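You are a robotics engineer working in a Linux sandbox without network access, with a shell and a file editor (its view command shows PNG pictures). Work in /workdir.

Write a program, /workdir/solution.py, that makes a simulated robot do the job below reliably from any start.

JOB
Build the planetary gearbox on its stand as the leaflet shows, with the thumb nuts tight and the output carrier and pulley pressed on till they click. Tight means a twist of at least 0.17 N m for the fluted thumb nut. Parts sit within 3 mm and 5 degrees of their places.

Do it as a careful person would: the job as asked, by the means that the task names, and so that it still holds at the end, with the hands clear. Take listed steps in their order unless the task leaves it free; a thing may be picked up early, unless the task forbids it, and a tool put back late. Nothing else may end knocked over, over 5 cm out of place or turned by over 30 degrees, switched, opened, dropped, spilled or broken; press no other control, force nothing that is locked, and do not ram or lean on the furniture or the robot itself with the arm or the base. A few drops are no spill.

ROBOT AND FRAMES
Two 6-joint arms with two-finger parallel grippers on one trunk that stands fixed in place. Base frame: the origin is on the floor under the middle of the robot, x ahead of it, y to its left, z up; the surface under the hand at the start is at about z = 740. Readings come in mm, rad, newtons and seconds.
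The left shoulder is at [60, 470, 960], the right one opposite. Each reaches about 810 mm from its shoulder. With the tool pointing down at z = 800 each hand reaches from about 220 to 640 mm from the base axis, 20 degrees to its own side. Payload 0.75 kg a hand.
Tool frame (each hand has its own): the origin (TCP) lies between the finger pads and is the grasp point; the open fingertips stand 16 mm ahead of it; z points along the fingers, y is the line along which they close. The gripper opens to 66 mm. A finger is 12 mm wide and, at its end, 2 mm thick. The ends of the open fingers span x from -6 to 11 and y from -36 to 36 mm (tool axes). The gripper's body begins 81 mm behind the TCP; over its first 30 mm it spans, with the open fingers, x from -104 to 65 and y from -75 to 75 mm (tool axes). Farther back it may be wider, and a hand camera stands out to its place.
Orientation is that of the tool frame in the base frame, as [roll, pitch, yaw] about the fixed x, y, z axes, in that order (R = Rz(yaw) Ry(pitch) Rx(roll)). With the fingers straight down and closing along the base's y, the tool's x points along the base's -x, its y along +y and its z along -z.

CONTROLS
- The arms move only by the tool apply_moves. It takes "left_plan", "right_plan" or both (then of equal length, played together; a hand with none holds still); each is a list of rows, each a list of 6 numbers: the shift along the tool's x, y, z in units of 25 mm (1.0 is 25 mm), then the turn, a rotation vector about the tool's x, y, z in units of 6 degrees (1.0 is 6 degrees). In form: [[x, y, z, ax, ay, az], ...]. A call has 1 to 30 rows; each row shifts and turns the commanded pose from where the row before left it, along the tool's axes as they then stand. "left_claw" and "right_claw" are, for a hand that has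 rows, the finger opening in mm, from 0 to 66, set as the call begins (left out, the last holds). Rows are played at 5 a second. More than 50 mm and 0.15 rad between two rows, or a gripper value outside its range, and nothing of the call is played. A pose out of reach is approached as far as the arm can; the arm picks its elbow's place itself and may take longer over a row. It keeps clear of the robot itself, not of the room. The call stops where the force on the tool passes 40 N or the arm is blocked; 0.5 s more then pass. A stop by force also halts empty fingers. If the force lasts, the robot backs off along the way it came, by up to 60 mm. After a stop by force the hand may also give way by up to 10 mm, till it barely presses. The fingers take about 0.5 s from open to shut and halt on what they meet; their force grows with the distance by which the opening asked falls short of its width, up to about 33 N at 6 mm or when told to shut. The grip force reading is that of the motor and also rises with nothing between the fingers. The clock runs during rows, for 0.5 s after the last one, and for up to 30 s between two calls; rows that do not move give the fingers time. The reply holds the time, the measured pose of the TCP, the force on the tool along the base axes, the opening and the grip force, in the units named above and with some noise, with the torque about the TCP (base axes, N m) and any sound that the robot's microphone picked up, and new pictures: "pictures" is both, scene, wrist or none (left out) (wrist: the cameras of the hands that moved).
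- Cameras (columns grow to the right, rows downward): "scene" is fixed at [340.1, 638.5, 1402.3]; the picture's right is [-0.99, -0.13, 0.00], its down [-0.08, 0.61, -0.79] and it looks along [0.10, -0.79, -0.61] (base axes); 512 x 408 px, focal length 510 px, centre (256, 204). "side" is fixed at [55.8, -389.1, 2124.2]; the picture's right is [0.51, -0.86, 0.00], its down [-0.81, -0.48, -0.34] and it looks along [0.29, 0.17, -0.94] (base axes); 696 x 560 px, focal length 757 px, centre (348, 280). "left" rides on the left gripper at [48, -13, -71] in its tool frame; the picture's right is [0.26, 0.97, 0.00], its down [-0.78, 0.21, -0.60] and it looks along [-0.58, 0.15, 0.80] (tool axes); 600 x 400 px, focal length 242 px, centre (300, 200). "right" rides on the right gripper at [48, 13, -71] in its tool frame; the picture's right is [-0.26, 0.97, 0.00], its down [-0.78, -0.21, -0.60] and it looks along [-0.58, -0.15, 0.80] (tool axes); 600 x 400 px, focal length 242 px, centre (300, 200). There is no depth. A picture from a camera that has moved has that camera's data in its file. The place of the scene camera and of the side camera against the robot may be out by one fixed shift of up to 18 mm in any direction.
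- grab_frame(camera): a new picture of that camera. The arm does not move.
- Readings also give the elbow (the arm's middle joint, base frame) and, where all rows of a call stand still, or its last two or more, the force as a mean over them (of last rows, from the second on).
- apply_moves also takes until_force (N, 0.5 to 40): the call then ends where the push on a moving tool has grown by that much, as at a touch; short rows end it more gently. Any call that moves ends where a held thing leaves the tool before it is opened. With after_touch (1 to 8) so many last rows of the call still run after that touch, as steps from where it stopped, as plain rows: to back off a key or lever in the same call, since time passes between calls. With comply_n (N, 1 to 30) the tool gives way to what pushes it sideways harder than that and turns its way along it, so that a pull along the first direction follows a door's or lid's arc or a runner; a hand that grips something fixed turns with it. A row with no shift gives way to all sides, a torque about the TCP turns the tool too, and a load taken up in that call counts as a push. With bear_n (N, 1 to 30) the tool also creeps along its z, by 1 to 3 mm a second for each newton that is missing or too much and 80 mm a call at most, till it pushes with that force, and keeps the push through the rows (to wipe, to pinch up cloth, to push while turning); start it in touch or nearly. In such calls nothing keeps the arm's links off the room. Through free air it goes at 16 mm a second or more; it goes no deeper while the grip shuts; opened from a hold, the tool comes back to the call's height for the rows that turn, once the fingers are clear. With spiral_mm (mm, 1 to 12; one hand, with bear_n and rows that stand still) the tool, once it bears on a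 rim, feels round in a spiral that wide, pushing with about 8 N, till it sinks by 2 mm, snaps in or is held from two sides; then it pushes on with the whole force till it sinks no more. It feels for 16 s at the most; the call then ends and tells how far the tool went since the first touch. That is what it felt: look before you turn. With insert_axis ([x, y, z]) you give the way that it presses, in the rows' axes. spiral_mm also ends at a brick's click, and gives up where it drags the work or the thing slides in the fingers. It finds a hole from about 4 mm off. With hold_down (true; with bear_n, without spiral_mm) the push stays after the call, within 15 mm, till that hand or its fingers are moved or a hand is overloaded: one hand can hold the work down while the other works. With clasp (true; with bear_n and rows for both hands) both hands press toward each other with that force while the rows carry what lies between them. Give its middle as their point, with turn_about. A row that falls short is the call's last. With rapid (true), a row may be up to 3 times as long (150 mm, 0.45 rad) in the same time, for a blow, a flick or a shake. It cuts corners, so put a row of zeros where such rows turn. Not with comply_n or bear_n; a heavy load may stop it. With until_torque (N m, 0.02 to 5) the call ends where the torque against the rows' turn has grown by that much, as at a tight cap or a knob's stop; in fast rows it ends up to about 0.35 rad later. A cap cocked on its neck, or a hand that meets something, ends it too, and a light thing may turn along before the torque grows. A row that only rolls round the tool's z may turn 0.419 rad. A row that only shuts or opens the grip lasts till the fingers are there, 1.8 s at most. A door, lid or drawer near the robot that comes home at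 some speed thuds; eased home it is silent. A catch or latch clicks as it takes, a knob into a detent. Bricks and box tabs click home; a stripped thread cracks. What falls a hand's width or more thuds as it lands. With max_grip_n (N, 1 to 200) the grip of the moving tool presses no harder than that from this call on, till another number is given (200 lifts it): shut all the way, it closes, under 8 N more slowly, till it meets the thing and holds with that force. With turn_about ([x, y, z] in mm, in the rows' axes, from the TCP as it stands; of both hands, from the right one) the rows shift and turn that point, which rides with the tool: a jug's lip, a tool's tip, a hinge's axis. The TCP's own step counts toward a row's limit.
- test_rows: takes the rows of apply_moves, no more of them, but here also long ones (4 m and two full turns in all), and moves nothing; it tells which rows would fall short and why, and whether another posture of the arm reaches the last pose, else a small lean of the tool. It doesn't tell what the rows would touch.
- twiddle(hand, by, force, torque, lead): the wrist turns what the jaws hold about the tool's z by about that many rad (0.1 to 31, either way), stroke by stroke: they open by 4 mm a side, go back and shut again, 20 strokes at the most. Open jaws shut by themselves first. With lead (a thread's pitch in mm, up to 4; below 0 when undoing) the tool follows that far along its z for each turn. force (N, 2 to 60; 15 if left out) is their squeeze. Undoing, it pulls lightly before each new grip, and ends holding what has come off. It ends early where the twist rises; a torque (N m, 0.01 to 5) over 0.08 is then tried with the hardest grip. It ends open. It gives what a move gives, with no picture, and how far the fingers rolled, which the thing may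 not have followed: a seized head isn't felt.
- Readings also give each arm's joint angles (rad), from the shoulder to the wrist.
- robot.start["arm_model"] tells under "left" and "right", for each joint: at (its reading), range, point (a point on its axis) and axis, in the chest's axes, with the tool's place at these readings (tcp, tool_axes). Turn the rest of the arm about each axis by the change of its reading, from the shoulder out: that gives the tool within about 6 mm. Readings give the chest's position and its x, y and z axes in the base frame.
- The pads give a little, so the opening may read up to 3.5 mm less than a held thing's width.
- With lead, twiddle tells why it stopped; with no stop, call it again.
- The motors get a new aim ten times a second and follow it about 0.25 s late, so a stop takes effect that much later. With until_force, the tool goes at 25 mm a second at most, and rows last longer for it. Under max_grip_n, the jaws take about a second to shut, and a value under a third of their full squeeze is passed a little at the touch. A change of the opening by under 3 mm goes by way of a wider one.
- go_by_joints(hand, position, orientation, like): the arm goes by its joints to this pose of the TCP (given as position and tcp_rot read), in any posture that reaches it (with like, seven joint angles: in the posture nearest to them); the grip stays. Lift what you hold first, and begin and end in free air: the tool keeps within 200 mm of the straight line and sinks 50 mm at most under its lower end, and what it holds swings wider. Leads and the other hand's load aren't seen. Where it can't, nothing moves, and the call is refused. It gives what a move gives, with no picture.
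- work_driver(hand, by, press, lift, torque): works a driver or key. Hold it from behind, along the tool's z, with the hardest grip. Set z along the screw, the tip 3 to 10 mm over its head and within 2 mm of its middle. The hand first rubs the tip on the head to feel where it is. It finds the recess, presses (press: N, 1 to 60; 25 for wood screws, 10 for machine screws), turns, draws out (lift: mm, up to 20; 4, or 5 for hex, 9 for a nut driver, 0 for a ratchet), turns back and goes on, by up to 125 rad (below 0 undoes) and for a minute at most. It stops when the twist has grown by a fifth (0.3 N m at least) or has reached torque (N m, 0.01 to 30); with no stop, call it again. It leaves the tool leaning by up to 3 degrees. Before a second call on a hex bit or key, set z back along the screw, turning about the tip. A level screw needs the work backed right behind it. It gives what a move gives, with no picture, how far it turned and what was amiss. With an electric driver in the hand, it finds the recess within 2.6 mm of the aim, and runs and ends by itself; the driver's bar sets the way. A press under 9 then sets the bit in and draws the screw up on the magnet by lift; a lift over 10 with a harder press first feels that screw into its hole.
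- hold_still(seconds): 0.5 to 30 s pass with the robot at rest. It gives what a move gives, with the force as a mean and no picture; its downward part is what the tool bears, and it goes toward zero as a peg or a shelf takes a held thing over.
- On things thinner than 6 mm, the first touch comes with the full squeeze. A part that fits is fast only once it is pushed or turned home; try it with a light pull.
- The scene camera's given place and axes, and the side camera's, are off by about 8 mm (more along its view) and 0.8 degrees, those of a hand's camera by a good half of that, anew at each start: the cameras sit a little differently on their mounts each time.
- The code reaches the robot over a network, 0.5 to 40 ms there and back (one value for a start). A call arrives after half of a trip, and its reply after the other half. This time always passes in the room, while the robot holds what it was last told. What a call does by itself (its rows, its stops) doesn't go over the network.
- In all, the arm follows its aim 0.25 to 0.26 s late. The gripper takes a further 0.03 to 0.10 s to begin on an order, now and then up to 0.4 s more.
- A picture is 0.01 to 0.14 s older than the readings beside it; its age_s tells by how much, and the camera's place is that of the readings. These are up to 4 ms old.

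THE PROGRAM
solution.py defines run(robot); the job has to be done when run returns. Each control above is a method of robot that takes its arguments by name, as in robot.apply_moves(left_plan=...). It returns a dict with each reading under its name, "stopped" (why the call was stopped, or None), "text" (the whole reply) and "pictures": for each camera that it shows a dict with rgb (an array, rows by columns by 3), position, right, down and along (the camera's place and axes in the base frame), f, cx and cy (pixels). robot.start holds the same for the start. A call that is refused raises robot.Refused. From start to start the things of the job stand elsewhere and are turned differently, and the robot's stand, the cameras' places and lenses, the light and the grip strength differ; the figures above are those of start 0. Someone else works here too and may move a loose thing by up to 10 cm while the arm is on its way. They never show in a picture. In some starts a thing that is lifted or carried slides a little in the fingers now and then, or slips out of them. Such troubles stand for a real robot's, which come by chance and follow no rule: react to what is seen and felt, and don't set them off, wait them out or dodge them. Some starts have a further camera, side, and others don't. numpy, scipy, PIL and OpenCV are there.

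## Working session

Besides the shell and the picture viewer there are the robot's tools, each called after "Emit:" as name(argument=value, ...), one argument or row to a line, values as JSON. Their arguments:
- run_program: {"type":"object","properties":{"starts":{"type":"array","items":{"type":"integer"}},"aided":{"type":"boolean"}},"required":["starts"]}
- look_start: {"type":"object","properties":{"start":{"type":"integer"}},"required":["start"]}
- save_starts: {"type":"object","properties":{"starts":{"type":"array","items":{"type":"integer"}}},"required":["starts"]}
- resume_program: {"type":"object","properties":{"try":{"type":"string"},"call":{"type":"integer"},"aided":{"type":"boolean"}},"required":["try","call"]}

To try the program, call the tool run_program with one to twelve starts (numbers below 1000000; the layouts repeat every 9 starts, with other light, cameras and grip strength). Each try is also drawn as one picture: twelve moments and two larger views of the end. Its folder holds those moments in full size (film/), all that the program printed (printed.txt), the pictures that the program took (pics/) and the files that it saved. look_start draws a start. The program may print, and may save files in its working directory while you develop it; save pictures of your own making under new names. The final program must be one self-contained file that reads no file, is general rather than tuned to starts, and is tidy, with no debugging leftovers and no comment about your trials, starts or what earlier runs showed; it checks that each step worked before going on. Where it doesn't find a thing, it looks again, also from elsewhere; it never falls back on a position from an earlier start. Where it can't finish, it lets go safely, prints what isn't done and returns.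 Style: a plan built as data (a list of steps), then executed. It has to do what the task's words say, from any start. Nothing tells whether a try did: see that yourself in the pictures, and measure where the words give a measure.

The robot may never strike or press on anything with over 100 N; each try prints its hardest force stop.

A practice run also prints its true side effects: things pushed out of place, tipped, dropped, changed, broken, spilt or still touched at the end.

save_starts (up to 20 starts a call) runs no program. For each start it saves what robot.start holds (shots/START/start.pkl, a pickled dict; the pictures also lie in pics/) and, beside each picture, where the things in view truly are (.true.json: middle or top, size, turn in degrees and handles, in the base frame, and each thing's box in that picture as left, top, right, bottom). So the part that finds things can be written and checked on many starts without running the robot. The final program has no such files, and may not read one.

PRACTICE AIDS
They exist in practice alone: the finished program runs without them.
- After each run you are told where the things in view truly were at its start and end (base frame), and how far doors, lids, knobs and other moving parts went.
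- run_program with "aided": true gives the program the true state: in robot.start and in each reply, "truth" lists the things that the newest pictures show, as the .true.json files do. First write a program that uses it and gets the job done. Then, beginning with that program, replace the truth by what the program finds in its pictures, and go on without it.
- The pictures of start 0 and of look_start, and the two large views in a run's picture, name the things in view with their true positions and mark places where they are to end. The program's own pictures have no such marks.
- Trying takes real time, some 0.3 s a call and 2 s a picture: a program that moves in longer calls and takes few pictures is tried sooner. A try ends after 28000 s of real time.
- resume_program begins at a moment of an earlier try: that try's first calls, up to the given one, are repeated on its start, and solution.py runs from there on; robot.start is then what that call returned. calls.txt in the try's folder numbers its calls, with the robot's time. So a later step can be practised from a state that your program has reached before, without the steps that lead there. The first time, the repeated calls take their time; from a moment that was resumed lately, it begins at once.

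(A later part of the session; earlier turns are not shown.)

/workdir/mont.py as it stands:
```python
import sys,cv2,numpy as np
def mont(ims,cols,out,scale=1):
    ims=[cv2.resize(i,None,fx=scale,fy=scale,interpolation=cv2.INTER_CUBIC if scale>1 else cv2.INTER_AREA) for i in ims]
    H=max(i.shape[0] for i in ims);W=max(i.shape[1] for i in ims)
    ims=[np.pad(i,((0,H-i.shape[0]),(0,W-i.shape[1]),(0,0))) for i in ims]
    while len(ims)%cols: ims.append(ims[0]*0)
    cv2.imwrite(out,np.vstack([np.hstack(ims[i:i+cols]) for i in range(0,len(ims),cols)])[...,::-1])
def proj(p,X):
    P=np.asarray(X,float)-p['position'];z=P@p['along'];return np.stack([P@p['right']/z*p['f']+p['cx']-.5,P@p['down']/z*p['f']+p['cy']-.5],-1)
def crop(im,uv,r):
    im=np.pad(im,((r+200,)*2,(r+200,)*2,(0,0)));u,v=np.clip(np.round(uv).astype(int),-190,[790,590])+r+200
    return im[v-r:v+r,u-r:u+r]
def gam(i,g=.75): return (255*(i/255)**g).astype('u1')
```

```bash
cd /workdir && cat src/65_finding* src/70_planner* src/80_scout*
```

```text
# ---------------------------------------------------------------- finding things by colour and outline

# Log ratios of red to green and of green to blue, less those of the table.
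COLOURS = {"table": (0, 0), "grey": (-0.11, -0.27), "blue": (-0.42, -0.7), "green": (-0.5, 0.15),
           "orange": (0.38, 0.22), "red": (0.62, -0.14), "yellow": (0.05, 0.46)}
COLOUR_OF = {"ring": "blue", "bridge": "green", "planet": "orange", "collar": "red", "sun": "yellow"}
TELLTALES = {"nut": (("yellow", "orange"), 0.008), "collar": (("red",), 0.15)}      # colours, and their least share
COUNTS = {kind: {"planet": 4, "nut": 3}.get(kind, 1) for kind in SHAPES}


def colour_code(kind):
    return list(COLOURS).index(COLOUR_OF.get(kind, "grey"))


def disc_kernel(radius):
    return cv2.getStructuringElement(cv2.MORPH_ELLIPSE, (2 * radius + 1,) * 2)


def filled(mask):
    """The mask with its cracks closed and its holes filled."""
    mask = cv2.morphologyEx(mask.astype(np.uint8), cv2.MORPH_CLOSE, disc_kernel(2))
    return cv2.drawContours(mask, cv2.findContours(mask, cv2.RETR_EXTERNAL, cv2.CHAIN_APPROX_SIMPLE)[0], -1, 1, cv2.FILLED)


class Ground:
    """A picture laid out on the table's plane, as a grid of colour codes: 0 for the table, -1 where unseen."""
    STEP, CELLS = 1.25, 480

    def __init__(self, view):
        self.eye = view.pose[:3, 3]
        self.corner = self.eye[:2] - self.STEP * self.CELLS / 2
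        points = self.points(np.moveaxis(np.indices((self.CELLS,) * 2), 0, -1))
        coarse = points[1::3, 1::3]
        seen = view.clear(coarse.reshape(-1, 3)).reshape(coarse.shape[:2]) & (norm(coarse - self.eye) < 1.65 * (self.eye[2] - TABLE))
        seen = cv2.erode(np.kron(seen, np.ones((3, 3), np.uint8)), disc_kernel(3)) > 0
        logs = np.log(cv2.GaussianBlur(view.sample(view.rgb, view.project(points)).astype(np.float32), (0, 0), 0.8) + 4)
        tint, light = -np.diff(logs, axis=-1), logs.mean(-1)
        self.codes = np.full(seen.shape, -1)
        if seen.sum() < 500:
            return
        usual = np.median(tint[seen], axis=0)
        plain = (seen & (norm(tint - usual) < 0.1)).astype(np.float32)
        weight = cv2.blur(plain, (61, 61))[..., None]
        tint -= (cv2.blur(tint * plain[..., None], (61, 61)) + 0.02 * usual) / (weight + 0.02)
        self.codes[seen] = norm(tint[seen][:, None] - np.array(list(COLOURS.values()))).argmin(1)
        self.codes[seen & (self.codes == 0) & (light < np.median(light[seen]) - 0.9)] = 1

    def points(self, cells):
        xy = self.corner + self.STEP * np.asarray(cells, float)
        return np.concatenate([xy, np.full(xy.shape[:-1] + (1,), TABLE)], -1)

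    def cover(self, shape, T):
        """The cells that a shape at T hides."""
        p = carry(T, shape.cloud[::2])
        xy = self.eye[:2] + (p[:, :2] - self.eye[:2]) * ((self.eye[2] - TABLE) / np.maximum(self.eye[2] - p[:, 2:], 10))
        cells = np.round((xy - self.corner) / self.STEP).astype(int)
        mask = np.zeros(self.codes.shape, np.uint8)
        mask[tuple(cells[((cells >= 0) & (cells < self.CELLS)).all(1)].T)] = 1
        return filled(mask) > 0

    def gone(self, thing, covered):
        """Whether a thing that wasn't made out is really away: its place is bare, or in plain sight."""
        cover = self.cover(thing.shape, thing.world)
        codes = self.codes[cover & ~covered]
        seen, steep = (codes >= 0).sum(), norm(thing.place[:2] - self.eye[:2]) < 0.6 * (self.eye[2] - TABLE)
        return seen > 0.9 * cover.sum() and steep or seen > 0.4 * cover.sum() and (codes == 0).sum() > 0.7 * seen

    def chart(self, clutter, known, loose):
        """Enters what this picture shows of bare table (0) and of unknown things (1) in the terrain's grid.
        What was unknown where a loose part now stands becomes unseen (-1)."""
        marks = cv2.morphologyEx(((self.codes > 0) & ~known).astype(np.uint8), cv2.MORPH_OPEN, disc_kernel(3)) + np.uint8(1)
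        marks[(self.codes < 0) | known] = 0
        marks[loose] = 3
        offset = self.corner - Terrain.CORNER
        marks = cv2.warpAffine(marks, np.array([[self.STEP, 0, offset[1]], [0, self.STEP, offset[0]]]), clutter.shape[::-1],
                               flags=cv2.INTER_NEAREST)
        clutter[:] = np.choose(marks, [clutter, 0, 1, -abs(clutter)])

    def blobs(self, known):
        """The patches of one colour outside the known cells, largest first, each with its code."""
        found = []
        for family in (("grey",), ("blue",), ("green",), ("orange", "red"), ("yellow",)):
            codes = [list(COLOURS).index(name) for name in family]
            mask = cv2.morphologyEx(filled(np.isin(self.codes, codes) & ~known), cv2.MORPH_OPEN, disc_kernel(2))
            count, labels, stats, _ = cv2.connectedComponentsWithStats(mask)
            found += [(stats[k, 4], codes, labels == k) for k in range(1, count) if 60 < stats[k, 4] < 22000]
        return [blob[1:] for blob in sorted(found, key=lambda blob: -blob[0])]

    def overlap(self, blob, cover):
        cover = cover & (self.codes >= 0)
        return (blob & cover).sum() / max((blob | cover).sum(), 1)

    def lay(self, shape, blob, stance_):
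        """The shape's pose, in this stance and at each of some yaws, that centres its cover on the blob."""
        middle = self.points(np.argwhere(blob).mean(0))
        yaws = np.arange(0, shape.period - 0.01, min(rad(15), shape.period / 3)) if shape.period else [0.0]
        for yaw in yaws:
            T = upright(*middle, yaw) @ stance_
            for _ in range(2):
                cells = np.argwhere(self.cover(shape, T))
                if len(cells):
                    T = shifted(T, 0.9 * (middle - self.points(cells.mean(0))))
            yield self.overlap(blob, self.cover(shape, T)), T


def recognise(world, view, ground, blob, kinds):
    """The kind and pose of the part that fills a blob, or None."""
    best_score, best = 0, None
    grown = [cv2.dilate(blob.astype(np.uint8), disc_kernel(r)) > 0 for r in (4, 10)]
    around_it = ground.codes[grown[1] & ~grown[0]]
    if (around_it == 0).sum() < 0.35 * (around_it >= 0).sum():
        return None
    for kind in kinds:
        shape, (names, least) = SHAPES[kind], TELLTALES.get(kind, ((), 0))
        if np.isin(ground.codes[blob], [list(COLOURS).index(name) for name in names]).mean() < least:
            continue
        if not 0.4 < blob.sum() * ground.STEP ** 2 / (0.36 * len(shape.relief)) < 4.5:
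            continue
        for overlap, T in sorted(ground.lay(shape, blob, np.eye(4)), key=lambda laid: -laid[0])[:4]:
            if overlap < 0.45:
                break
            doubt = variances(3, 3, 0.05, 0.001, 0.001, 0.12) + world.doubt(view, T)
            fit = match(view, shape, T, doubt, world.in_the_way(view, T, shape), yaw_guesses(shape, 0.12), 8)
            if fit is not None and fit.share > 0.78 * view.arm.usual_share and fit.count > 25:
                overlap = ground.overlap(blob, ground.cover(shape, fit.pose))
                if overlap > 0.55 and fit.share + 0.5 * overlap > best_score:
                    best_score, best = fit.share + 0.5 * overlap, (kind, upright(*fit.pose[:2, 3], TABLE, yaw_of(fit.pose)))
    return best


# ---------------------------------------------------------------- choosing arm, grip and stance

HEADINGS = rad(np.arange(0, 360, 5))
LEANS = rad([30, 34, 38, 42, 46, 50])
RELEASE = 5.0                           # by so much the fingers open to let go


def pinches(kind, heading):
    """Where the tips may pinch a part, for a heading in the part's frame."""
    height = FITTING[kind].pinch
    if kind == "ring":
        return [rot_z(heading) @ [3.0, side * 39.4, height] for side in (1, -1)]
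    if kind == "carrier":
        behind = np.pi / 2 * (np.floor(heading / (np.pi / 2) + 0.01) + np.array([2, 3]))
        return [rot_z(a) @ [PIN_CIRCLE, 0, height] for a in behind]
    return [height * UP]


class Terrain:
    """The height of the things on the table, widened by several margins."""
    CORNER, SIZE, MARGINS = np.array([230, -750]), (770, 1300), (0, 1, 2, 3, 4, 6, 8)

    def __init__(self, points, clutter):
        """Clutter (1, where 0 is bare table) is taken to rise from its edge as steeply as a leaning card."""
        depth = cv2.distanceTransform((clutter != 0).astype(np.uint8), cv2.DIST_L2, 3)
        heights = np.where(clutter == 1, TABLE + np.minimum(18 + 1.6 * depth, 250), TABLE - 2).astype(np.float32)
        heights[0] = TABLE - 2
        np.maximum.at(heights, self.cells(points), points[:, 2])
        self.grown = [cv2.dilate(heights, disc_kernel(m)) for m in self.MARGINS]

    def cells(self, points):
        return tuple(np.clip(np.round(points[:, :2] - self.CORNER).astype(int), 0, np.array(self.SIZE) - 1).T)

    def clearance(self, T, gap):
        """How far the gripper at T could move sideways before it met something; if negative, how deep it is in it."""
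        skin = np.vstack([both_fingers(FINGER_SKIN, gap), BODY_SKIN])
        points = carry(T, skin)
        low, cells = points[:, 2] - np.minimum(0.06 * norm(skin[:, ::2] - TIP[::2]), 7), self.cells(points)
        overlaps = [(heights[cells] - low).max() for heights in self.grown]
        return max((m for m, overlap in zip(self.MARGINS, overlaps) if overlap < 0), default=-overlaps[0])


def at_cruise(T):
    return shifted(T, UP * (CRUISE - carry(T, TIP)[2]))


def overlooking(T, radius):
    """The pose at cruising height from which the camera sees a thing at T's tip, just ahead of the fingers."""
    tip, heading, lean = stance(T)
    back = (CRUISE - tip[2]) * np.tan(lean - rad(29)) + min(radius, 25)
    return shifted(at_cruise(T), rot_z(heading) @ [-back, 0, 0])


def rating(arm, T, gaps, terrain, leeway=0.0):
    """How good a tool pose is, and the best of these openings: its clearance, less something for an awkward posture."""
    spare = np.minimum(to_spare(arm.solve(T)), to_spare(arm.solve(at_cruise(T))))
    tip, heading, _ = stance(T)
    skew = abs(wrap(heading - arm.bearing(tip)))
    if spare.min() < -leeway or skew > rad(100):
        return -np.inf, gaps[0]
    awkward = np.maximum(0, 1 - spare / [0.1, 0.1, 0.45, 0.2, 0.25, 0.2]) ** 2 @ [2, 2, 5, 2, 4, 2] + 0.6 * skew
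    room, gap = max((terrain.clearance(T, gap), -gap) for gap in gaps)
    return (4 * np.sign(room) * np.sqrt(abs(room)) - awkward if room > -50 * leeway else -np.inf), -gap


# How to take a part: the tool's pose in the part's frame, and the opening to come with.
Way = namedtuple("Way", "score arm hold gap")


class Ways:
    """The ways in which a kind of part can be held, each with a score for setting it on its seat so."""

    def __init__(self, arms, kind, seat, terrain):
        self.kind, self.width, self.terrain, self.holds = kind, FITTING[kind].width, terrain, []
        classes = max(1, round(SHAPES[kind].period / HEADINGS[1]) * (kind != "nut"))
        for arm in arms:
            for lean in LEANS:
                for points in zip(*(pinches(kind, heading) for heading in HEADINGS)):
                    holds = [leaning(point, heading, lean) for point, heading in zip(points, HEADINGS)]
                    puts = np.array([self.rate(arm, shifted(seat, -UP) @ hold, [RELEASE], terrain)[0] for hold in holds])
                    worst = np.minimum(puts, np.maximum(np.minimum(np.roll(puts, 1), np.roll(puts, -1)), -4))
                    puts = np.resize(((puts + worst) / 2).reshape(-1, classes).max(0), len(holds))
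                    self.holds += [(arm, hold, put, 3 * abs(lean - rad(36))) for hold, put in zip(holds, puts)]
        self.attainable = max(put + 3 - steepness for _, _, put, steepness in self.holds)

    def rate(self, arm, T, spares, terrain):
        """A rating with the fingers so much wider than the part. The shoulder can't bear the motor far out."""
        score, gap = rating(arm, T, [min(self.width + spare, OPEN) for spare in spares], terrain)
        reach = norm((carry(T, -HAND * UP) - arm.shoulder)[:2])
        return score - (self.kind == "motor") * max(reach - 550, 0) / 3, gap

    def best(self, pose, terrain, direct=True):
        """The best Way to take the part from this pose: to its seat if direct, else just to lift it."""
        ways = [Way(-np.inf, None, None, 0)]
        for arm, hold, put, steepness in self.holds:
            if put > -np.inf or not direct:
                take, gap = self.rate(arm, pose @ hold, (17, 12, 8), terrain)
                scores = (take, put if direct else take)
                ways.append(Way(min(scores) + 0.3 * max(scores) - steepness, arm, hold, gap))
        return max(ways, key=lambda way: way.score)


def choose_swing(arms, tip, gap, terrain):
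    """The arm, the lean and the first and last heading of the widest clockwise stroke about an upright axis."""
    def runs(arm, lean):
        headings = arm.bearing(tip) + rad(np.arange(80, -80, -1.5))
        poses = [leaning(tip, heading, lean) for heading in headings]
        free = [rating(arm, T, [gap], terrain)[0] > -np.inf for T in poses]
        bounds = np.flatnonzero(np.diff(np.r_[0, free, 0])).reshape(-1, 2)
        return [(arm, lean, headings[a], headings[b - 1]) for a, b in bounds]

    swings = [run for arm in arms for lean in rad([38, 42, 46, 50]) for run in runs(arm, lean)]
    return max(swings, key=lambda swing: swing[2] - swing[3] - 0.2 * swing[1], default=None)


# ---------------------------------------------------------------- looking about

VIEWPOINTS = [(x, y) for y in (-40, -180, -320, -460, 70, 210) for x in (290, 420, 550)]
PARKING = {"left": (330, 340), "right": (300, -420)}


class Unfinished(Exception):
    """The job can't go on."""


class Scout:
    """Keeps the map of the table up to date with the hands' cameras."""

    def __init__(self, robot):
        self.arms = [Arm(robot, side) for side in ("left", "right")]
        self.map, self.clutter = Map(self.arms), np.full(Terrain.SIZE, -1, np.int8)
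        self.wanted, self.last_seen, self.view = ["stand"], {}, None

    @property
    def stand(self):
        return self.map.all("stand")[0]

    def missing(self):
        return [kind for kind in self.wanted if len(self.map.all(kind)) < COUNTS[kind]]

    def terrain(self, but=None):
        return Terrain(np.vstack([carry(t.world, t.shape.relief) for t in self.map.things if t is not but]), self.clutter)

    def photograph(self, arm):
        arm.rest(pictures="wrist")
        self.view = View(arm)
        if arm.mount is None:
            arm.mount, _ = find_mount(self.view)

    def look(self, arm, scan=False):
        """Takes a picture and learns from it. Returns the things that were made out in it."""
        self.photograph(arm)
        return self.study(self.view, scan)

    def study(self, view, scan=False, near=False):
        """A scan also forgets what has gone, and takes in what is new."""
        self.map.begin(view)
        things = sorted(self.map.things, key=lambda t: (not t.built_in, t.holder is None, -t.shape.radius))
        fits = {t: self.map.sight(view, t, near) for t in things if self.map.in_view(view, t)}
        seen = {t for t, fit in fits.items() if fit is not None and fit.good}
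        say("look", view.arm.side, *(f"{t.kind[:3]}{'*' * bool(t.holder)}:{f.share:.2f}/{f.surprise:.1f}" for t, f in fits.items() if f), "jit", F(self.map.jitter[:3]))  # dev
        if scan:
            self.scan(view, seen, [t for t in fits if t not in seen and t.loose])
        return seen

    def scan(self, view, seen, doubtful):
        ground = Ground(view)

        def covered(things, margin=2):
            cells = np.zeros(ground.codes.shape, bool)
            for t in things:
                cells |= ground.cover(t.shape, t.world)
            return cv2.dilate(cells.astype(np.uint8), disc_kernel(margin)) > 0

        for thing in doubtful:
            if ground.gone(thing, covered(t for t in self.map.things if t is not thing and (t in seen or t.holder))):
                self.forget(thing)
        for codes, blob in ground.blobs(covered(self.map.things)) if self.missing() else ():
            kinds = [kind for kind in SHAPES if colour_code(kind) in codes]
            found = recognise(self.map, view, ground, blob, kinds) if set(kinds) & set(self.missing()) else None
            if found and found[0] in self.missing():
                kind, pose = found
                for twin in self.map.all(kind):
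                    if twin not in seen and twin.loose and norm(twin.place - pose[:3, 3]) < 28:
                        self.forget(twin)
                thing = self.map.add(kind, pose, NEW_FOUND)
                fit = self.map.sight(view, thing, near=True)
                say("found", kind, F(thing.place), F(deg(yaw_of(thing.pose))), fit and round(fit.share, 2))  # dev
                if fit is not None and fit.good:
                    seen.add(thing)
                else:
                    self.map.things.remove(thing)
        ground.chart(self.clutter, covered(self.map.things, 5), covered((t for t in seen if t.loose), 5))

    def forget(self, thing):
        say("forget", thing.kind, F(thing.place))  # dev
        self.map.things.remove(thing)
        self.last_seen[thing.kind] = thing.place[:2]

    def chart_bare(self, thing):
        """Notes that there is bare table under a thing."""
        x, y = (thing.place[:2] - Terrain.CORNER).astype(int)
        cv2.circle(self.clutter, (int(y), int(x)), int(thing.shape.radius) + 15, 0, cv2.FILLED)

    def free_spots(self, thing, terrain):
        """Some spots of bare table with room for the thing, the nearest first."""
        room = cv2.distanceTransform(((terrain.grown[0] < TABLE) & (self.clutter == 0)).astype(np.uint8), cv2.DIST_L2, 5)
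        spots = []
        for spot in sorted(10 * np.argwhere(room[::10, ::10] > thing.shape.radius + 12) + Terrain.CORNER,
                           key=lambda spot: norm(spot - thing.place[:2])):
            if len(spots) < 8 and all(norm(spot - other) > 55 for other in spots):
                spots.append(spot)
        return spots

    def over(self, arm, spot, side=0):
        """A good pose for the hand at cruising height over a spot, or None. Side 0 faces ahead, side 1 faces away."""
        tip = np.r_[spot, CRUISE]
        headings = sorted(arm.bearing(tip) + rad(np.array([-42, -27, 27, 42])), key=abs, reverse=bool(side))
        poses = [leaning(tip, heading, rad(42)) for heading in headings]
        return next((T for T in poses if to_spare(arm.solve(T)).min() > 0.08), None)

    def go(self, arm, goal, **options):
        """Takes a hand to a pose at cruising height, with the other hand out of its way."""
        other = self.arms[arm is self.arms[0]]
        if norm(stance(other.tool())[0][:2] - PARKING[other.side]) > 40:
            other.travel(self.over(other, PARKING[other.side]))
        arm.travel(goal, **options)

    def search(self, done, promise):
        """Looks from the most promising viewpoint and the next, and then from their other side, till done."""
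        for side in (0, 1):
            spots = list(VIEWPOINTS)
            while spots and not done():
                spots.sort(key=promise)
                spot = spots.pop()
                arm = self.arms[spot[1] < 30]
                pose = self.over(arm, spot, side)
                if pose is not None:
                    self.go(arm, pose, claw=OPEN)
                    self.look(arm, scan=True)
        return done()

    def unseen(self, spot):
        """How much of the table ahead of a viewpoint has not been seen yet."""
        x, y = np.array(spot) - Terrain.CORNER
        return (self.clutter[x:x + 210, y - 110:y + 110] < 0).sum()

    def survey(self):
        """Finds the stand, learns from several pictures of it how each arm is bent, and then finds the parts."""
        if not self.search(lambda: not self.missing(), lambda spot: -norm(np.subtract(spot, (420, 0)))):
            raise Unfinished("the stand was not found")
        views = []
        for arm, way in zip(self.arms[::-1], (-1, 1)):
            for back, aside, side in ((150, 10, 0), (60, 60, 0), (60, 60, 1), (130, 90, 1)):
                pose = self.over(arm, self.stand.place[:2] + [-back, way * aside], side)
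                if pose is not None:
                    self.go(arm, pose)
                    self.look(arm)
                    views.append(self.view)
        for _ in range(3):
            self.map.doubt_everything()
            for view in views:
                self.study(view, near=True)
            self.stand.pose = max((self.stand.pose @ upright(0, 0, 0, rad(turn)) for turn in (0, 90, 180, 270)),
                                  key=lambda T: agreement(views, self.stand.shape, T))
        self.wanted, self.clutter[:] = list(COUNTS), -1
        for view in views:
            self.study(view, scan=True)
        self.search(lambda: not self.missing(), self.unseen)

    def find(self, kind):
        """The loose part of this kind that lies nearest to the stand."""
        loose = lambda: [t for t in self.map.all(kind) if t.loose]
        last = self.last_seen.get(kind, self.stand.place[:2])
        if not self.search(loose, lambda spot: -norm(np.add(spot, (70, 0)) - last)):
            raise Unfinished(f"the {kind} was not found")
        return min(loose(), key=lambda t: norm(t.place - self.stand.place))
```

```bash
cd /workdir && sed -n 1,270p src/90_builder*
```

```text
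# ---------------------------------------------------------------- building

SLID = variances(3, 3, 3, 0.15, 0.15, 0.15)
SWIVELLED = variances(0.5, 0.5, 0, 0, 0, 0.04)
LEFT_ALONE = variances(0.7, 0.7, 2.0, 0.015, 0.015, 0.06)
STIRRED = variances(0.2, 0.2, 0.1, 0.002, 0.002, 0.04)
SNAP_ON = ("output", "pulley")
PITCH = 1.0                             # of the studs' thread
TIGHT, AMPLY_TIGHT = 0.19, 0.27         # N m


class Builder(Scout):
    """Carries out the steps of the plan. It works on one part at a time."""

    def __init__(self, robot):
        super().__init__(robot)
        self.kind, self.number, self.part, self.arm, self.turn = None, 0, None, self.arms[1], 0.0
        self.free_lag = np.zeros(6)     # the arm's, when it last went down through free air

    # ---- where the part is to go

    @property
    def fitting(self):
        return FITTING[self.kind]

    def built(self, kind):
        return [thing for thing in self.map.all(kind) if thing.built_in]

    def seat(self):
        """The part's pose when it is home, going by the parts that are there. Gears are turned so as to mesh."""
        ahead = yaw_of(self.stand.pose)

        def on(kind, yaw=0.0, radius=0.0, angle=0.0):
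            x, y, _ = self.built(kind)[0].place + rot_z(ahead + angle) @ [radius, 0, 0]
            return upright(x, y, TABLE + self.fitting.seat, ahead + yaw + self.turn)

        def angle_of(kind, period):
            return wrap(yaw_of(self.built(kind)[0].pose) - ahead, period)

        if self.kind in ("motor", "ring", "bridge"):
            return on("stand")
        if self.kind == "nut":
            return on("stand", 0, STUD_CIRCLE, self.number * rad(120))
        if self.kind == "carrier":
            return on("motor")
        carrier, ring = angle_of("carrier", rad(90)), angle_of("ring", rad(10))
        if self.kind == "sun":
            return on("motor", 4 * carrier - 3 * ring)
        if self.kind == "planet":
            return on("carrier", rad(15) - 2 * carrier + 3 * ring, PIN_CIRCLE, carrier + self.number * rad(90))
        return on("carrier", carrier) if self.kind == "output" else on("output")

    def goal(self, height, aside=(0, 0), yaw=0.0):
        """The tool pose that holds the part so far over its seat."""
        there = shifted(self.seat() @ upright(0, 0, 0, yaw), [*aside, height])
        return there @ inv(self.part.pose) @ inv(from_twist(self.map.jitter))

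    def height(self):
        """Of the held part, over its seat."""
        return -self.arm.miss(self.goal(0), self.part.pose[:3, 3])[0][2]

    def ways(self):
        self.turn = 0.0
        return Ways(self.arms, self.kind, shifted(self.seat(), UP * self.fitting.clear), self.terrain(self.part))

    def choose_turn(self):
        """Of the turns that leave the part looking the same, takes the one that suits the hand best."""
        terrain, gaps = self.terrain(self.part), [self.fitting.width + RELEASE]
        period = self.part.shape.period * (self.kind != "nut") or rad(5)
        score, yaw = max((rating(self.arm, self.goal(self.fitting.clear, yaw=yaw), gaps, terrain, 0.07)[0] + (yaw == 0), yaw)
                         for yaw in np.arange(0, 2 * np.pi - 0.01, period))
        self.turn += yaw
        say("TURN", F(score), F(deg(stance(self.goal(0))[1:])))  # dev
        if score == -np.inf:
            raise Mishap("it can't be brought to its place as it is held")
        return yaw

    # ---- taking and holding

    def rise(self):
        for _ in range(3):
            if stance(self.arm.tool())[0][2] > CRUISE - 15 or self.arm.line(at_cruise(self.arm.tool())):
                break

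    def holding(self):
        return self.arm.gap > max(self.fitting.width - 4, 1.5)

    def feel(self):
        if not self.holding():
            raise Mishap("it is not in the fingers")

    def watch(self):
        """Looks at the held part and at what is below it. The part may have slid in the fingers."""
        self.feel()
        self.map.shake(self.part, variances(0.3, 0.3, 0.3, 0.01, 0.01, 0.01))
        self.photograph(self.arm)
        slid = self.map.has_shifted(self.view, self.part, SLID)
        if self.part not in self.study(self.view) and not slid:
            raise Mishap("it was not made out in the fingers")
        say(" held", self.where(), truth(self.arm, self.part))  # dev

    def take(self, fair):
        """Takes the part. Where there is no fair way from where it lies to its seat, it is first set down elsewhere."""
        self.part = self.find(self.kind)
        ways, terrain = self.ways(), self.terrain()
        way = ways.best(self.part.pose, terrain)
        if way.score < min(fair, ways.attainable - 2):
            lifting = ways.best(self.part.pose, terrain, direct=False)
            say("POOR", F(way.score), F(lifting.score), F(ways.attainable))  # dev
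            if lifting.score > way.score + 2:
                self.lift(lifting)
                self.put_down()
                way = ways.best(self.part.pose, self.terrain())
        self.lift(way)

    def make_sure(self):
        if self.part not in self.look(self.arm, scan=True):
            raise Mishap("it was not where it had been seen")

    def lift(self, way):
        if way.arm is None:
            raise Mishap("no hand can take it where it lies")
        arm = self.arm = way.arm
        grasp = lambda height=0: shifted(self.part.world @ way.hold, UP * height)
        say("PICK", self.kind, arm.side, F(deg(stance(grasp())[1:])), way.gap, F(way.score))  # dev
        self.go(arm, overlooking(grasp(), self.part.shape.radius), claw=way.gap)
        self.make_sure()
        arm.travel(at_cruise(grasp()))
        above = self.part.shape.top - self.fitting.pinch + 14
        arm.line(grasp(above))
        self.make_sure()
        arm.settle(grasp(above), 2, 8, tries=3)
        arm.line(grasp(3), step=8)
        self.make_sure()
        arm.settle(grasp(), 0.7, 0.8)
        in_hand = inv(arm.tool()) @ self.part.world
        arm.rest(claw=0)
        self.feel()
        self.chart_bare(self.part)
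        centred = shifted(in_hand, [0, -carry(in_hand @ way.hold, TIP)[1], 0])
        self.map.put(self.part, centred, variances(1, 1, 1, 0.04, 0.04, 0.06), arm)
        arm.load, arm.least_gap = carry(centred, self.part.shape.cloud[::7]), max(self.fitting.width - 4, 1.5)
        arm.line(shifted(arm.tool(), UP * 30), step=10)
        self.watch()
        self.rise()

    def put_down(self):
        """Stands the part on a free spot of the table from which it can be taken in a good way."""
        ways, options = self.ways(), []
        for spot in self.free_spots(self.part, ways.terrain):
            for yaw in rad(np.arange(0, 360, 15)):
                pose = upright(*spot, TABLE, yaw)
                score = rating(self.arm, pose @ inv(self.part.pose), [self.fitting.width + RELEASE], ways.terrain)[0]
                if score > -np.inf:
                    options.append((min(score + 3, ways.best(pose, ways.terrain).score) - norm(spot - self.part.place[:2]) / 150, pose))
        if not options:
            raise Unfinished(f"there is no room to set the {self.kind} down")
        score, pose = max(options, key=lambda option: option[0])
        say("PUT DOWN", F(score), F(pose[:2, 3]), F(deg(yaw_of(pose))), len(options))  # dev
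        goal = lambda height: shifted(pose, UP * height) @ inv(self.part.pose)
        self.go(self.arm, at_cruise(goal(0)))
        self.arm.line(goal(30))
        self.arm.line(goal(7), step=8)
        self.free_lag = self.arm.lag()
        for _ in range(10):
            if self.part.place[2] < TABLE - 2 or self.arm.push() > 4:
                break
            self.steer(goal(0), 0.5, 2, free=self.part.place[2] > TABLE + 2)
        self.let_go(upright(*self.part.place[:2], TABLE, yaw_of(self.part.world)))

    # ---- bringing the part home

    def hover(self):
        """Brings the held part to just over its guide."""
        entry = self.fitting.entry - self.fitting.seat
        self.choose_turn()
        for _ in range(3):
            self.go(self.arm, at_cruise(self.goal(entry)))
            self.watch()
            if not self.choose_turn():
                break
        for above, step in ((68 if self.kind == "motor" else 14, 25), (7, 8)):
            self.arm.line(self.goal(entry + above), step)
            self.watch()
        self.arm.settle(self.goal(entry + 4), 0.6, 2, self.part.pose[:3, 3], tries=5)
        self.watch()

    def lower(self):
        """Lowers the part in small steps. Where it comes to rest too early, it feels round for its way in."""
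        entry, floor = self.fitting.entry - self.fitting.seat, self.fitting.let_go
        lowest, stuck, self.free_lag = np.inf, 0, self.arm.lag()
        for _ in range(120):
            height, push = self.height(), self.arm.push()
            near_enough = 3.2 if stuck > 4 else 1.8 if push > 3.5 else 0.5
            if height < floor + min(near_enough, self.fitting.leeway) or self.clicked():
                return
            if height < lowest - 1:
                lowest, stuck = height, 0
            elif push > 2.5:
                stuck += 1
                if stuck > 40:
                    break
                if stuck % 8 == 3:
                    self.watch()
            radius = min(0.35 * np.sqrt(max(stuck - 3, 0)), 2)
            aside = radius * np.array([np.cos(2.4 * stuck), np.sin(2.4 * stuck)])
            yaw = rad(2) * radius * np.sin(0.9 * stuck) * (self.part.shape.turns > 0)
            down = min(2 if height > entry - 3 else 3, height - floor + 0.3, 0.8 * (4.2 - push))
            self.steer(self.goal(0, aside, yaw), 0.7 if stuck or height > entry - 1 else 0.4, max(down, -1), height > entry + 1)
            if stuck or self.arm.push() > 2.5: say(self.where(), "stuck" * (stuck > 0))  # dev
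        raise Mishap("it would not go in")

    def steer(self, goal, gain, down, free=False):
        """One step down, and some of the way toward the goal's place and turn."""
        point = self.part.pose[:3, 3]
        shift, turn = self.arm.miss(goal, point)
        self.arm.nudge(np.r_[gain * shift[:2], -down], gain * turn, point)
        if free and abs(self.arm.push()) < 2.5:
            self.free_lag = self.arm.lag()
        if not self.clicked():
            self.feel()

    def clicked(self):
        return self.kind in SNAP_ON and self.arm.heard("snap", "click")

    def press(self):
        """Presses the part on till it clicks."""
        for _ in range(30):
            if self.clicked():
                return
            if self.arm.push() > 25:
                break
            self.steer(self.goal(0), 0.5, 2)
            say("press", self.where())  # dev
        raise Mishap("it did not click")

    def square_up(self):
        """Turns the carrier, by the part in hand, till its pins stand on the stand's axes."""
        self.arm.relax(self.free_lag)
        for _ in range(4):
            self.map.shake(self.part, SWIVELLED)
            if self.part not in self.look(self.arm):
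                return
            turn = wrap(yaw_of(self.stand.pose) - yaw_of(self.part.world), rad(90))
            say("SQUARE", F(deg(turn)))  # dev
            if abs(turn) < rad(1.2):
                return
            axis = levelled(self.part.world)
            motion = axis @ upright(0, 0, 0, turn) @ inv(axis)
            self.arm.settle(motion @ self.arm.tool(), 0.3, 2, tries=2)
            for kind, spin in (("carrier", 0), ("planet", -3), ("sun", 3)):
                for thing in self.built(kind):
                    thing.pose = motion @ thing.pose @ upright(0, 0, 0, spin * turn)

    def let_go(self, expected):
        """Lets the part go, and looks at it from close by and from farther off. Tells whether it is where it should be."""
        self.arm.relax(self.free_lag)
        self.arm.unload()
        self.arm.rest(claw=self.fitting.width + RELEASE)
        self.map.put(self.part, expected, LEFT_ALONE)
        for thing in self.map.things:
            if thing.built_in and thing is not self.stand:
                self.map.shake(thing, STIRRED)
        left_at = self.arm.tool()
        self.arm.line(shifted(left_at, UP * 25), step=8)
        self.photograph(self.arm)
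        self.map.has_shifted(self.view, self.part, SLID)
        seen = self.part in self.study(self.view)
```

```bash
cd /workdir && sed -n 271,510p src/90_builder*; cat x/dev_head.py build.py dev.py
```

```text
        say("near", self.kind, seen, self.where())  # dev
        self.rise()
        self.arm.travel(overlooking(shifted(left_at, rot_z(stance(left_at)[1]) @ [-30, 0, 0]), 25))
        seen |= self.part in self.look(self.arm)
        say("PLACED", self.kind, seen, self.where(), truth(self.arm, self.part))  # dev
        off = self.part.place - expected[:3, 3]
        return seen and norm(off[:2]) < 2.5 and off[2] < 2.8 and tilt_of(self.part.pose) < rad(5)

    def resting_place(self):
        """Where the part comes to rest when it is let go on its guide."""
        return shifted(self.seat(), UP * self.fitting.let_go * (self.kind == "nut"))

    def recover(self, regrip):
        """Gets the hand back to cruising height, and the map to say where the part is."""
        if self.part.holder is not None and self.holding():
            self.rise()
            if regrip:
                self.put_down()
            return
        if self.part.holder is not None: say("LOST at", F(self.part.place))  # dev
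        if self.part in self.map.things and (self.part.holder is not None or self.part.place[2] < TABLE + 4):
            self.forget(self.part)
        self.part.holder = None
        self.arm.rest(claw=min(self.fitting.width + 12, OPEN))
        self.rise()
        self.arm.rest(claw=OPEN)
        self.look(self.arm, scan=True)

    def slipped_home(self):
        """Whether the part has left the fingers over its guide, and has slid home."""
        return (self.part.holder is not None and not self.holding() and norm((self.part.place - self.seat()[:3, 3])[:2]) < 6
                and self.let_go(self.resting_place()))

    def bring_home(self):
        self.arm.sounds.clear()
        self.hover()
        self.lower()
        if self.kind in SNAP_ON:
            self.press()
        if self.kind in ("carrier", "output"):
            self.square_up()
        if not self.let_go(self.resting_place()) and not self.clicked():
            raise Mishap("it did not stay where it was put")

    # ---- the actions of the plan

    def fit(self, kind, number=0):
        """Takes a part and sets it on its seat. A part that snaps on is pressed till it clicks."""
        self.kind, self.number, failures = kind, number, 0
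        for attempt in range(8):
            try:
                if attempt:
                    self.recover(regrip=failures > 1)
                if self.part is None or self.part.holder is None:
                    failures = 0
                    self.take(fair=5.5 - attempt)
                    mark(self, f"{kind}{number}_picked")  # dev
                self.bring_home()
                break
            except Mishap as mishap:
                reason, failures = mishap, failures + 1
                say("MISHAP", mishap); mark(self, f"{kind}{number}_mishap{attempt}")  # dev
                if kind not in SNAP_ON and self.slipped_home():
                    break
        else:
            raise Unfinished(f"the {kind} could not be fitted ({reason})")
        self.part.built_in = True

    def tighten(self, kind, number):
        """Screws down the nut that stands on this stud. If it comes off, it is put on again."""
        self.kind, self.number, self.turn = kind, number, 0.0
        for attempt in range(3):
            if attempt:
                self.part.built_in = False
                self.forget(self.part)
                self.fit(kind, number)
            self.part = min(self.built(kind), key=lambda nut: norm(nut.place - self.seat()[:3, 3]))
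            wrench = Wrench(self)
            self.arm = wrench.arm
            try:
                return wrench.screw_down()
            except Mishap as mishap:
                reason = mishap
                say("MISHAP", mishap); mark(self, f"{kind}{number}_off{attempt}")  # dev
            finally:
                self.arm.line(shifted(self.arm.tool(), UP * 25), step=8)
                self.rise()
        raise Unfinished(f"a nut could not be screwed down ({reason})")

    def inspect(self):
        """A last look at whether the outer parts are all still in their places."""
        unseen = {thing for kind in ("ring", "bridge", "nut", "pulley") for thing in self.built(kind)}
        for aside in ((-70, -60), (-120, -10), (-30, -90)):
            pose = self.over(self.arms[1], self.stand.place[:2] + aside)
            if unseen and pose is not None:
                self.go(self.arms[1], pose, claw=OPEN)
                unseen -= self.look(self.arms[1])
        if unseen:
            raise Unfinished("these were not seen in their places: " + ", ".join(thing.kind for thing in unseen))

    def withdraw(self):
        """Sets down whatever is still in the fingers, and takes both hands away."""
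        if self.part is not None and self.part.holder is not None:
            with suppress(Mishap, Unfinished):
                self.recover(regrip=True)
        self.rise()
        for arm in self.arms:
            arm.travel(self.over(arm, PARKING[arm.side]))


class Wrench:
    """Turns a nut by strokes about its upright axis: grip, turn, open, go back."""
    PINCH, GAP, LIGHT_GRIP = 6.0, 30.0, 20.0

    def __init__(self, builder):
        self.builder, self.nut, self.lag = builder, builder.part, np.zeros(6)
        swing = choose_swing(builder.arms, builder.seat()[:3, 3] + UP * self.PINCH, self.GAP, builder.terrain(self.nut))
        if swing is None:
            raise Unfinished("no hand can turn a nut")
        self.arm, self.lean, self.first, self.last = swing
        self.heading = self.middle = (self.first + self.last) / 2
        say("SWING", self.arm.side, F(deg(swing[1:])))  # dev

    def pose(self, heading, above=0.0):
        return leaning(self.nut.place + UP * (self.PINCH + above), heading, self.lean)

    def swing(self, heading, above=0.0, **options):
        """Turns the hand about the nut, to this heading."""
        headings = np.linspace(self.heading, heading, int(abs(heading - self.heading) / 0.1) + 2)[1:]
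        self.arm.follow([self.arm.solve(self.pose(a, above)) for a in headings], self.lag, **options)
        self.heading = heading

    def height(self):
        return self.nut.place[2] - self.builder.seat()[2, 3]

    def look(self):
        if not any(self.nut in self.builder.look(self.arm) for _ in range(2)):
            raise Mishap("it has come off its stud")

    def approach(self):
        self.builder.go(self.arm, at_cruise(self.pose(self.middle)), claw=self.GAP + 6)
        self.builder.look(self.arm)
        self.arm.line(self.pose(self.middle, 24), step=10)
        self.builder.look(self.arm)
        self.arm.settle(self.pose(self.middle, 24), 2, 8, tries=3)
        self.arm.line(self.pose(self.middle, 3), step=10)
        self.look()
        self.arm.settle(self.pose(self.middle), 1, 1)
        self.lag = self.arm.lag()

    def go_back(self, heading, within):
        self.swing(heading, claw=self.GAP)
        self.arm.settle(self.pose(heading), within, within, tries=4)
        self.lag += 0.6 * (self.arm.lag() - self.lag)

    def spin(self, angle, widest=np.pi, within=2.5):
        """Quick strokes with a grip so light that it slips once the nut is down. Then looks how far it has got."""
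        stroke = min(self.first - self.last, widest)
        for _ in range(int(angle / stroke) + 1):
            self.go_back(self.middle + stroke / 2, within)
            self.swing(self.middle - stroke / 2, -np.clip(self.height(), 1, 4), claw=self.LIGHT_GRIP)
        self.arm.rest(claw=self.GAP)
        self.builder.map.shake(self.nut, variances(0.1, 0.1, 0.2 + PITCH * angle / (2 * np.pi), 0, 0, 0.4))
        self.nut.pose = shifted(self.nut.pose, -UP * np.clip(self.height(), 0, PITCH * angle / (2 * np.pi)) / 2)
        self.look()
        say("spun", F(self.height(), 2), truth(self.arm, self.nut))  # dev

    def slow_stroke(self, claw, enough=np.inf):
        """Turns in small steps till the twist is enough. Returns the twists felt, each the mean of two steps."""
        self.go_back(self.first, within=1.0)
        self.arm.rest(claw=claw)
        felt, stroke = [], min(self.first - self.last, rad(45))
        for heading in np.linspace(self.first, self.first - stroke, int(stroke / rad(2.5)) + 2)[1:]:
            self.swing(heading)
            felt.append(self.arm.twist(self.nut.place))
            if len(felt) > 1 and np.mean(felt[-2:]) > enough:
                break
        self.arm.relax(self.lag)
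        self.arm.rest(claw=self.GAP)
        say("slow", claw, F(felt, 2))  # dev
        return np.convolve(felt, [0.5, 0.5], "valid")

    def screw_down(self):
        """Starts the nut with short, exact strokes, runs it down and makes it tight."""
        self.approach()
        self.spin(rad(100), widest=rad(24), within=1.0)
        for _ in range(10):
            before = self.height()
            if before < 0.6:
                break
            self.spin(2 * np.pi * min(before - 0.3, 1.5) / PITCH)
            if self.height() > before - 0.1 and self.height() < 2:
                break
        friction = np.median(self.slow_stroke(self.GAP))
        best, stalls = 0.0, 0
        for _ in range(14):
            twist = self.slow_stroke(0, friction + AMPLY_TIGHT).max() - friction
            best, stalls = max(best, twist), stalls + (twist > 0.12)
            if best > AMPLY_TIGHT or stalls >= 4 and best > TIGHT + 0.02:
                break
            if not stalls:
                self.spin(rad(90))
        say("TIGHT", F(best, 2), F(self.height(), 2))  # dev
        if best < TIGHT or self.height() > 2.5:
            raise Unfinished(f"a nut stands {self.height():.1f} mm high, with a twist of {best:.2f} N m")


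# ---------------------------------------------------------------- the plan

PLAN = [("survey",),
        ("fit", "motor"),
        ("fit", "ring"),
        ("fit", "carrier"),
        ("fit", "sun"),
        *(("fit", "planet", pin) for pin in (0, 1, 3, 2)),
        ("fit", "output"),
        ("fit", "bridge"),
        *((action, "nut", stud) for stud in range(3) for action in ("fit", "tighten")),
        ("fit", "bearing"),
        ("fit", "collar"),
        ("fit", "pulley"),
        ("inspect",)]


def run(robot):
    builder, to_do = Builder(robot), list(PLAN)
    try:
        while to_do:
            action, *details = to_do[0]
            getattr(builder, action)(*details)
            to_do.pop(0)
        print("The gearbox is built.")
    except (Unfinished, robot.Refused) as reason:
        print(f"Stopped, as {reason}. Not done:", "; ".join(" ".join(map(str, step)) for step in to_do))
    with suppress(robot.Refused):
        builder.withdraw()
import pickle, base64
NAMES={"bare stepper motor":'motor',"ring gear housing":'ring',"pinned planet carrier":'carrier',"sun gear":'sun',"planet gear":'planet',"output carrier":'output',"bearing bridge":'bridge',"fluted thumb nut":'nut',"sealed bearing":'bearing',"spacer collar":'collar',"belt pulley":'pulley'}
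def F(v,n=1): return ' '.join(f'{x:.{n}f}' for x in np.ravel(v))
NOTES=[];REC=[]
def say(*a): NOTES.append(f'[{REC[0].n if REC else 0}] '+' '.join(str(x) for x in a))
class Rec:
    def __init__(s,r): s.r=r;s.start=r.start;s.n=0;s.log=[];s.Refused=r.Refused;REC[:]=[s]
    def __getattr__(s,k):
        f=getattr(s.r,k)
        def g(**kw):
            o=f(**kw);s.n+=1;s.log.append((k,kw,{a:({c:{x:y for x,y in p.items() if x!='rgb'} for c,p in b.items()} if a=='pictures' else b) for a,b in o.items()}));return o
        return g
def get_state(job):
    m=job.map
    return dict(cov=m.cov,arms=[{k:v for k,v in a.__dict__.items() if k not in('robot','reply')} for a in job.arms],
        things=[(t.kind,t.pose,t.slot,t.holder and t.holder.side,{k:v for k,v in t.__dict__.items() if k not in('kind','shape','slot','pose','holder')}) for t in m.things],
        n=REC[0].n,clutter=cv2.imencode('.png',(job.clutter+1).astype('u1'))[1].tobytes(),last=job.last_seen,jitter=m.jitter,step=getattr(job,'step',0))
def set_state(job,st):
    for a,d in zip(job.arms,st['arms']): a.__dict__.update(d)
    for k,T,slot,h,d in st['things']:
        t=Thing(k,T,slot);t.__dict__.update(d);t.holder=h and job.arms[h=='right'];job.map.things.append(t)
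    job.map.cov=st['cov'];job.map.jitter=st['jitter'];job.last_seen=st['last'];job.step=st['step'];job.wanted=list(COUNTS)
    job.clutter=cv2.imdecode(np.frombuffer(st['clutter'],'u1'),0).astype('i1')-1
    if REC: REC[0].n=st['n']
    job.part=next((t for t in job.map.things if t.holder),None)
    if job.part: job.arm=job.part.holder
    for a in job.arms: a.sounds=[]
def mark(job,name):
    st=get_state(job);st['cov']=st['cov'].astype('f8');pickle.dump(st,open(f'state_{name}.pkl','wb'));say('MARK',name)
def truth(arm,thing):
    for t in sorted(arm.reply.get('truth',[]),key=lambda t:norm(np.array(t['centre'])-thing.place)):
        if NAMES.get(t['name'])==thing.kind: return f"truth {t['centre']} yaw {t['yaw']} tilt {t.get('tilt')}"
    return ''
def dev_run(robot,make,main):
    robot=Rec(robot);job=make(robot)
    try:
        if STATE: set_state(job,pickle.loads(base64.b64decode(STATE)))
        main(job)
    except Exception:
        import traceback;say(traceback.format_exc()[-900:]);print('CRASH')
    finally:
        open('notes.txt','w').write('\n'.join(NOTES)+'\n')
        pickle.dump(robot.log,open('log.pkl','wb'))

def _where(self):
    t=self.part;seat=self.seat();a=t.holder
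    v=to_twist(inv(seat)@(a.tool()@from_twist(self.map.jitter)@t.pose if a else t.pose));v[:3]=seat[:3,:3]@v[:3];v[3:]=seat[:3,:3]@v[3:]
    return 'off '+F(v[:3])+' | '+F(deg(v[3:]))+(' F '+F(a.force)+' push '+F(a.push())+' gap '+F(a.gap) if a else '')
Builder.where=_where
def steps(job,skip=lambda s:False,until=None):
    if not STATE: job.step=0
    try:
        for n,s in list(enumerate(PLAN))[job.step:]:
            job.step=n
            if skip(s): continue
            if until and until(s): return
            getattr(job,s[0])(*s[1:]);job.step=n+1;mark(job,s[0] if len(s)==1 else f'{s[1]}{(s+(0,))[2]}_{s[0]}')
        print('ALL DONE')
    except Unfinished as e: say('Unfinished',e);print('UNFINISHED',e)
    job.withdraw()
def run(robot): dev_run(robot,Builder,main)
import sys,glob,base64,pickle,re
src=''.join(open(f).read() for f in sorted(glob.glob('/workdir/src/*.py')))
if sys.argv[1:]==['final']:
    open('/workdir/solution.py','w').write(''.join(l for l in src.splitlines(True) if not l.rstrip().endswith('# dev')));sys.exit()
state=None;src+='\n\n'+open('/workdir/x/dev_head.py').read()
for f in sys.argv[1:]:
    if f.endswith('.pkl'): state=base64.b64encode(open(f,'rb').read()).decode();print('resume at call',pickle.load(open(f,'rb'))['n'])
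    else: src+='\n\n'+open(f).read()
open('/workdir/solution.py','w').write(src+f'\nSTATE={state!r}\n')
import glob,pickle,os,sys,time
_src=''.join(open(f).read() for f in sorted(glob.glob('/workdir/src/*.py'))+['/workdir/x/dev_head.py'])
open('/tmp/all.py','w').write(_src)
exec(compile(_src,'/tmp/all.py','exec'))
np.set_printoptions(suppress=True,linewidth=200,precision=2)
from mont import mont,gam
def overlay(view,P,sc=3,box=None,col=(255,0,255),flip=False,pad=12,g=.7):
    uv=view.project(P)
    if box is None: box=np.r_[np.maximum(uv.min(0)-pad,0),uv.max(0)+pad].astype(int)
    im=cv2.resize(gam(view.rgb[box[1]:box[3],box[0]:box[2]],g),None,fx=sc,fy=sc,interpolation=2)
    for u,v in ((uv-box[:2]+.5)*sc-.5): cv2.circle(im,(int(round(u)),int(round(v))),0 if sc<4 else 1,col,-1)
    return np.ascontiguousarray(im[::-1,::-1]) if flip else im
def fitsize(im,s):
    k=s/max(im.shape[:2]);return cv2.resize(im,None,fx=k,fy=k,interpolation=cv2.INTER_AREA if k<1 else 2)
class Fake:
    def __init__(s,start): s.start=start
NAMES={"bare stepper motor":'motor',"ring gear housing":'ring',"pinned planet carrier":'carrier',"sun gear":'sun',"planet gear":'planet',"output carrier":'output',"bearing bridge":'bridge',"fluted thumb nut":'nut',"sealed bearing":'bearing',"spacer collar":'collar',"belt pulley":'pulley'}
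def true_parts(s):
    import truth;out=[]
    for t in truth.truth(s%9):
        if t['name'] not in NAMES: continue
        k=NAMES[t['name']];a=rad(t['yaw']+90*(k in('ring','bridge')));c=np.array(t['centre'][:2])-{'ring':6.7,'bridge':12.5}.get(k,0)*np.array([np.cos(a),np.sin(a)])
        out.append((k,upright(*c,TABLE,a)))
    return out
def load_survey(s,run='01[24]'):
    st,L=pickle.load(open(glob.glob(f'runs/{run}_start{s}/log.pkl')[-1],'rb'))
    arms={h:Arm(Fake(st),h) for h in('left','right')};V=[]
    for h,r in L: arms[h].read(r);V.append(View(arms[h]))
    return arms,V
def load_job(run,name,make=None):
    d=sorted(glob.glob(f'runs/{run}*'))[-1];st=pickle.load(open(f'{d}/state_{name}.pkl','rb'));L=pickle.load(open(f'{d}/log.pkl','rb'))
    job=(make or globals().get('Builder',Scout))(Fake(L[0][2]));set_state(job,st)
    return job,L
```

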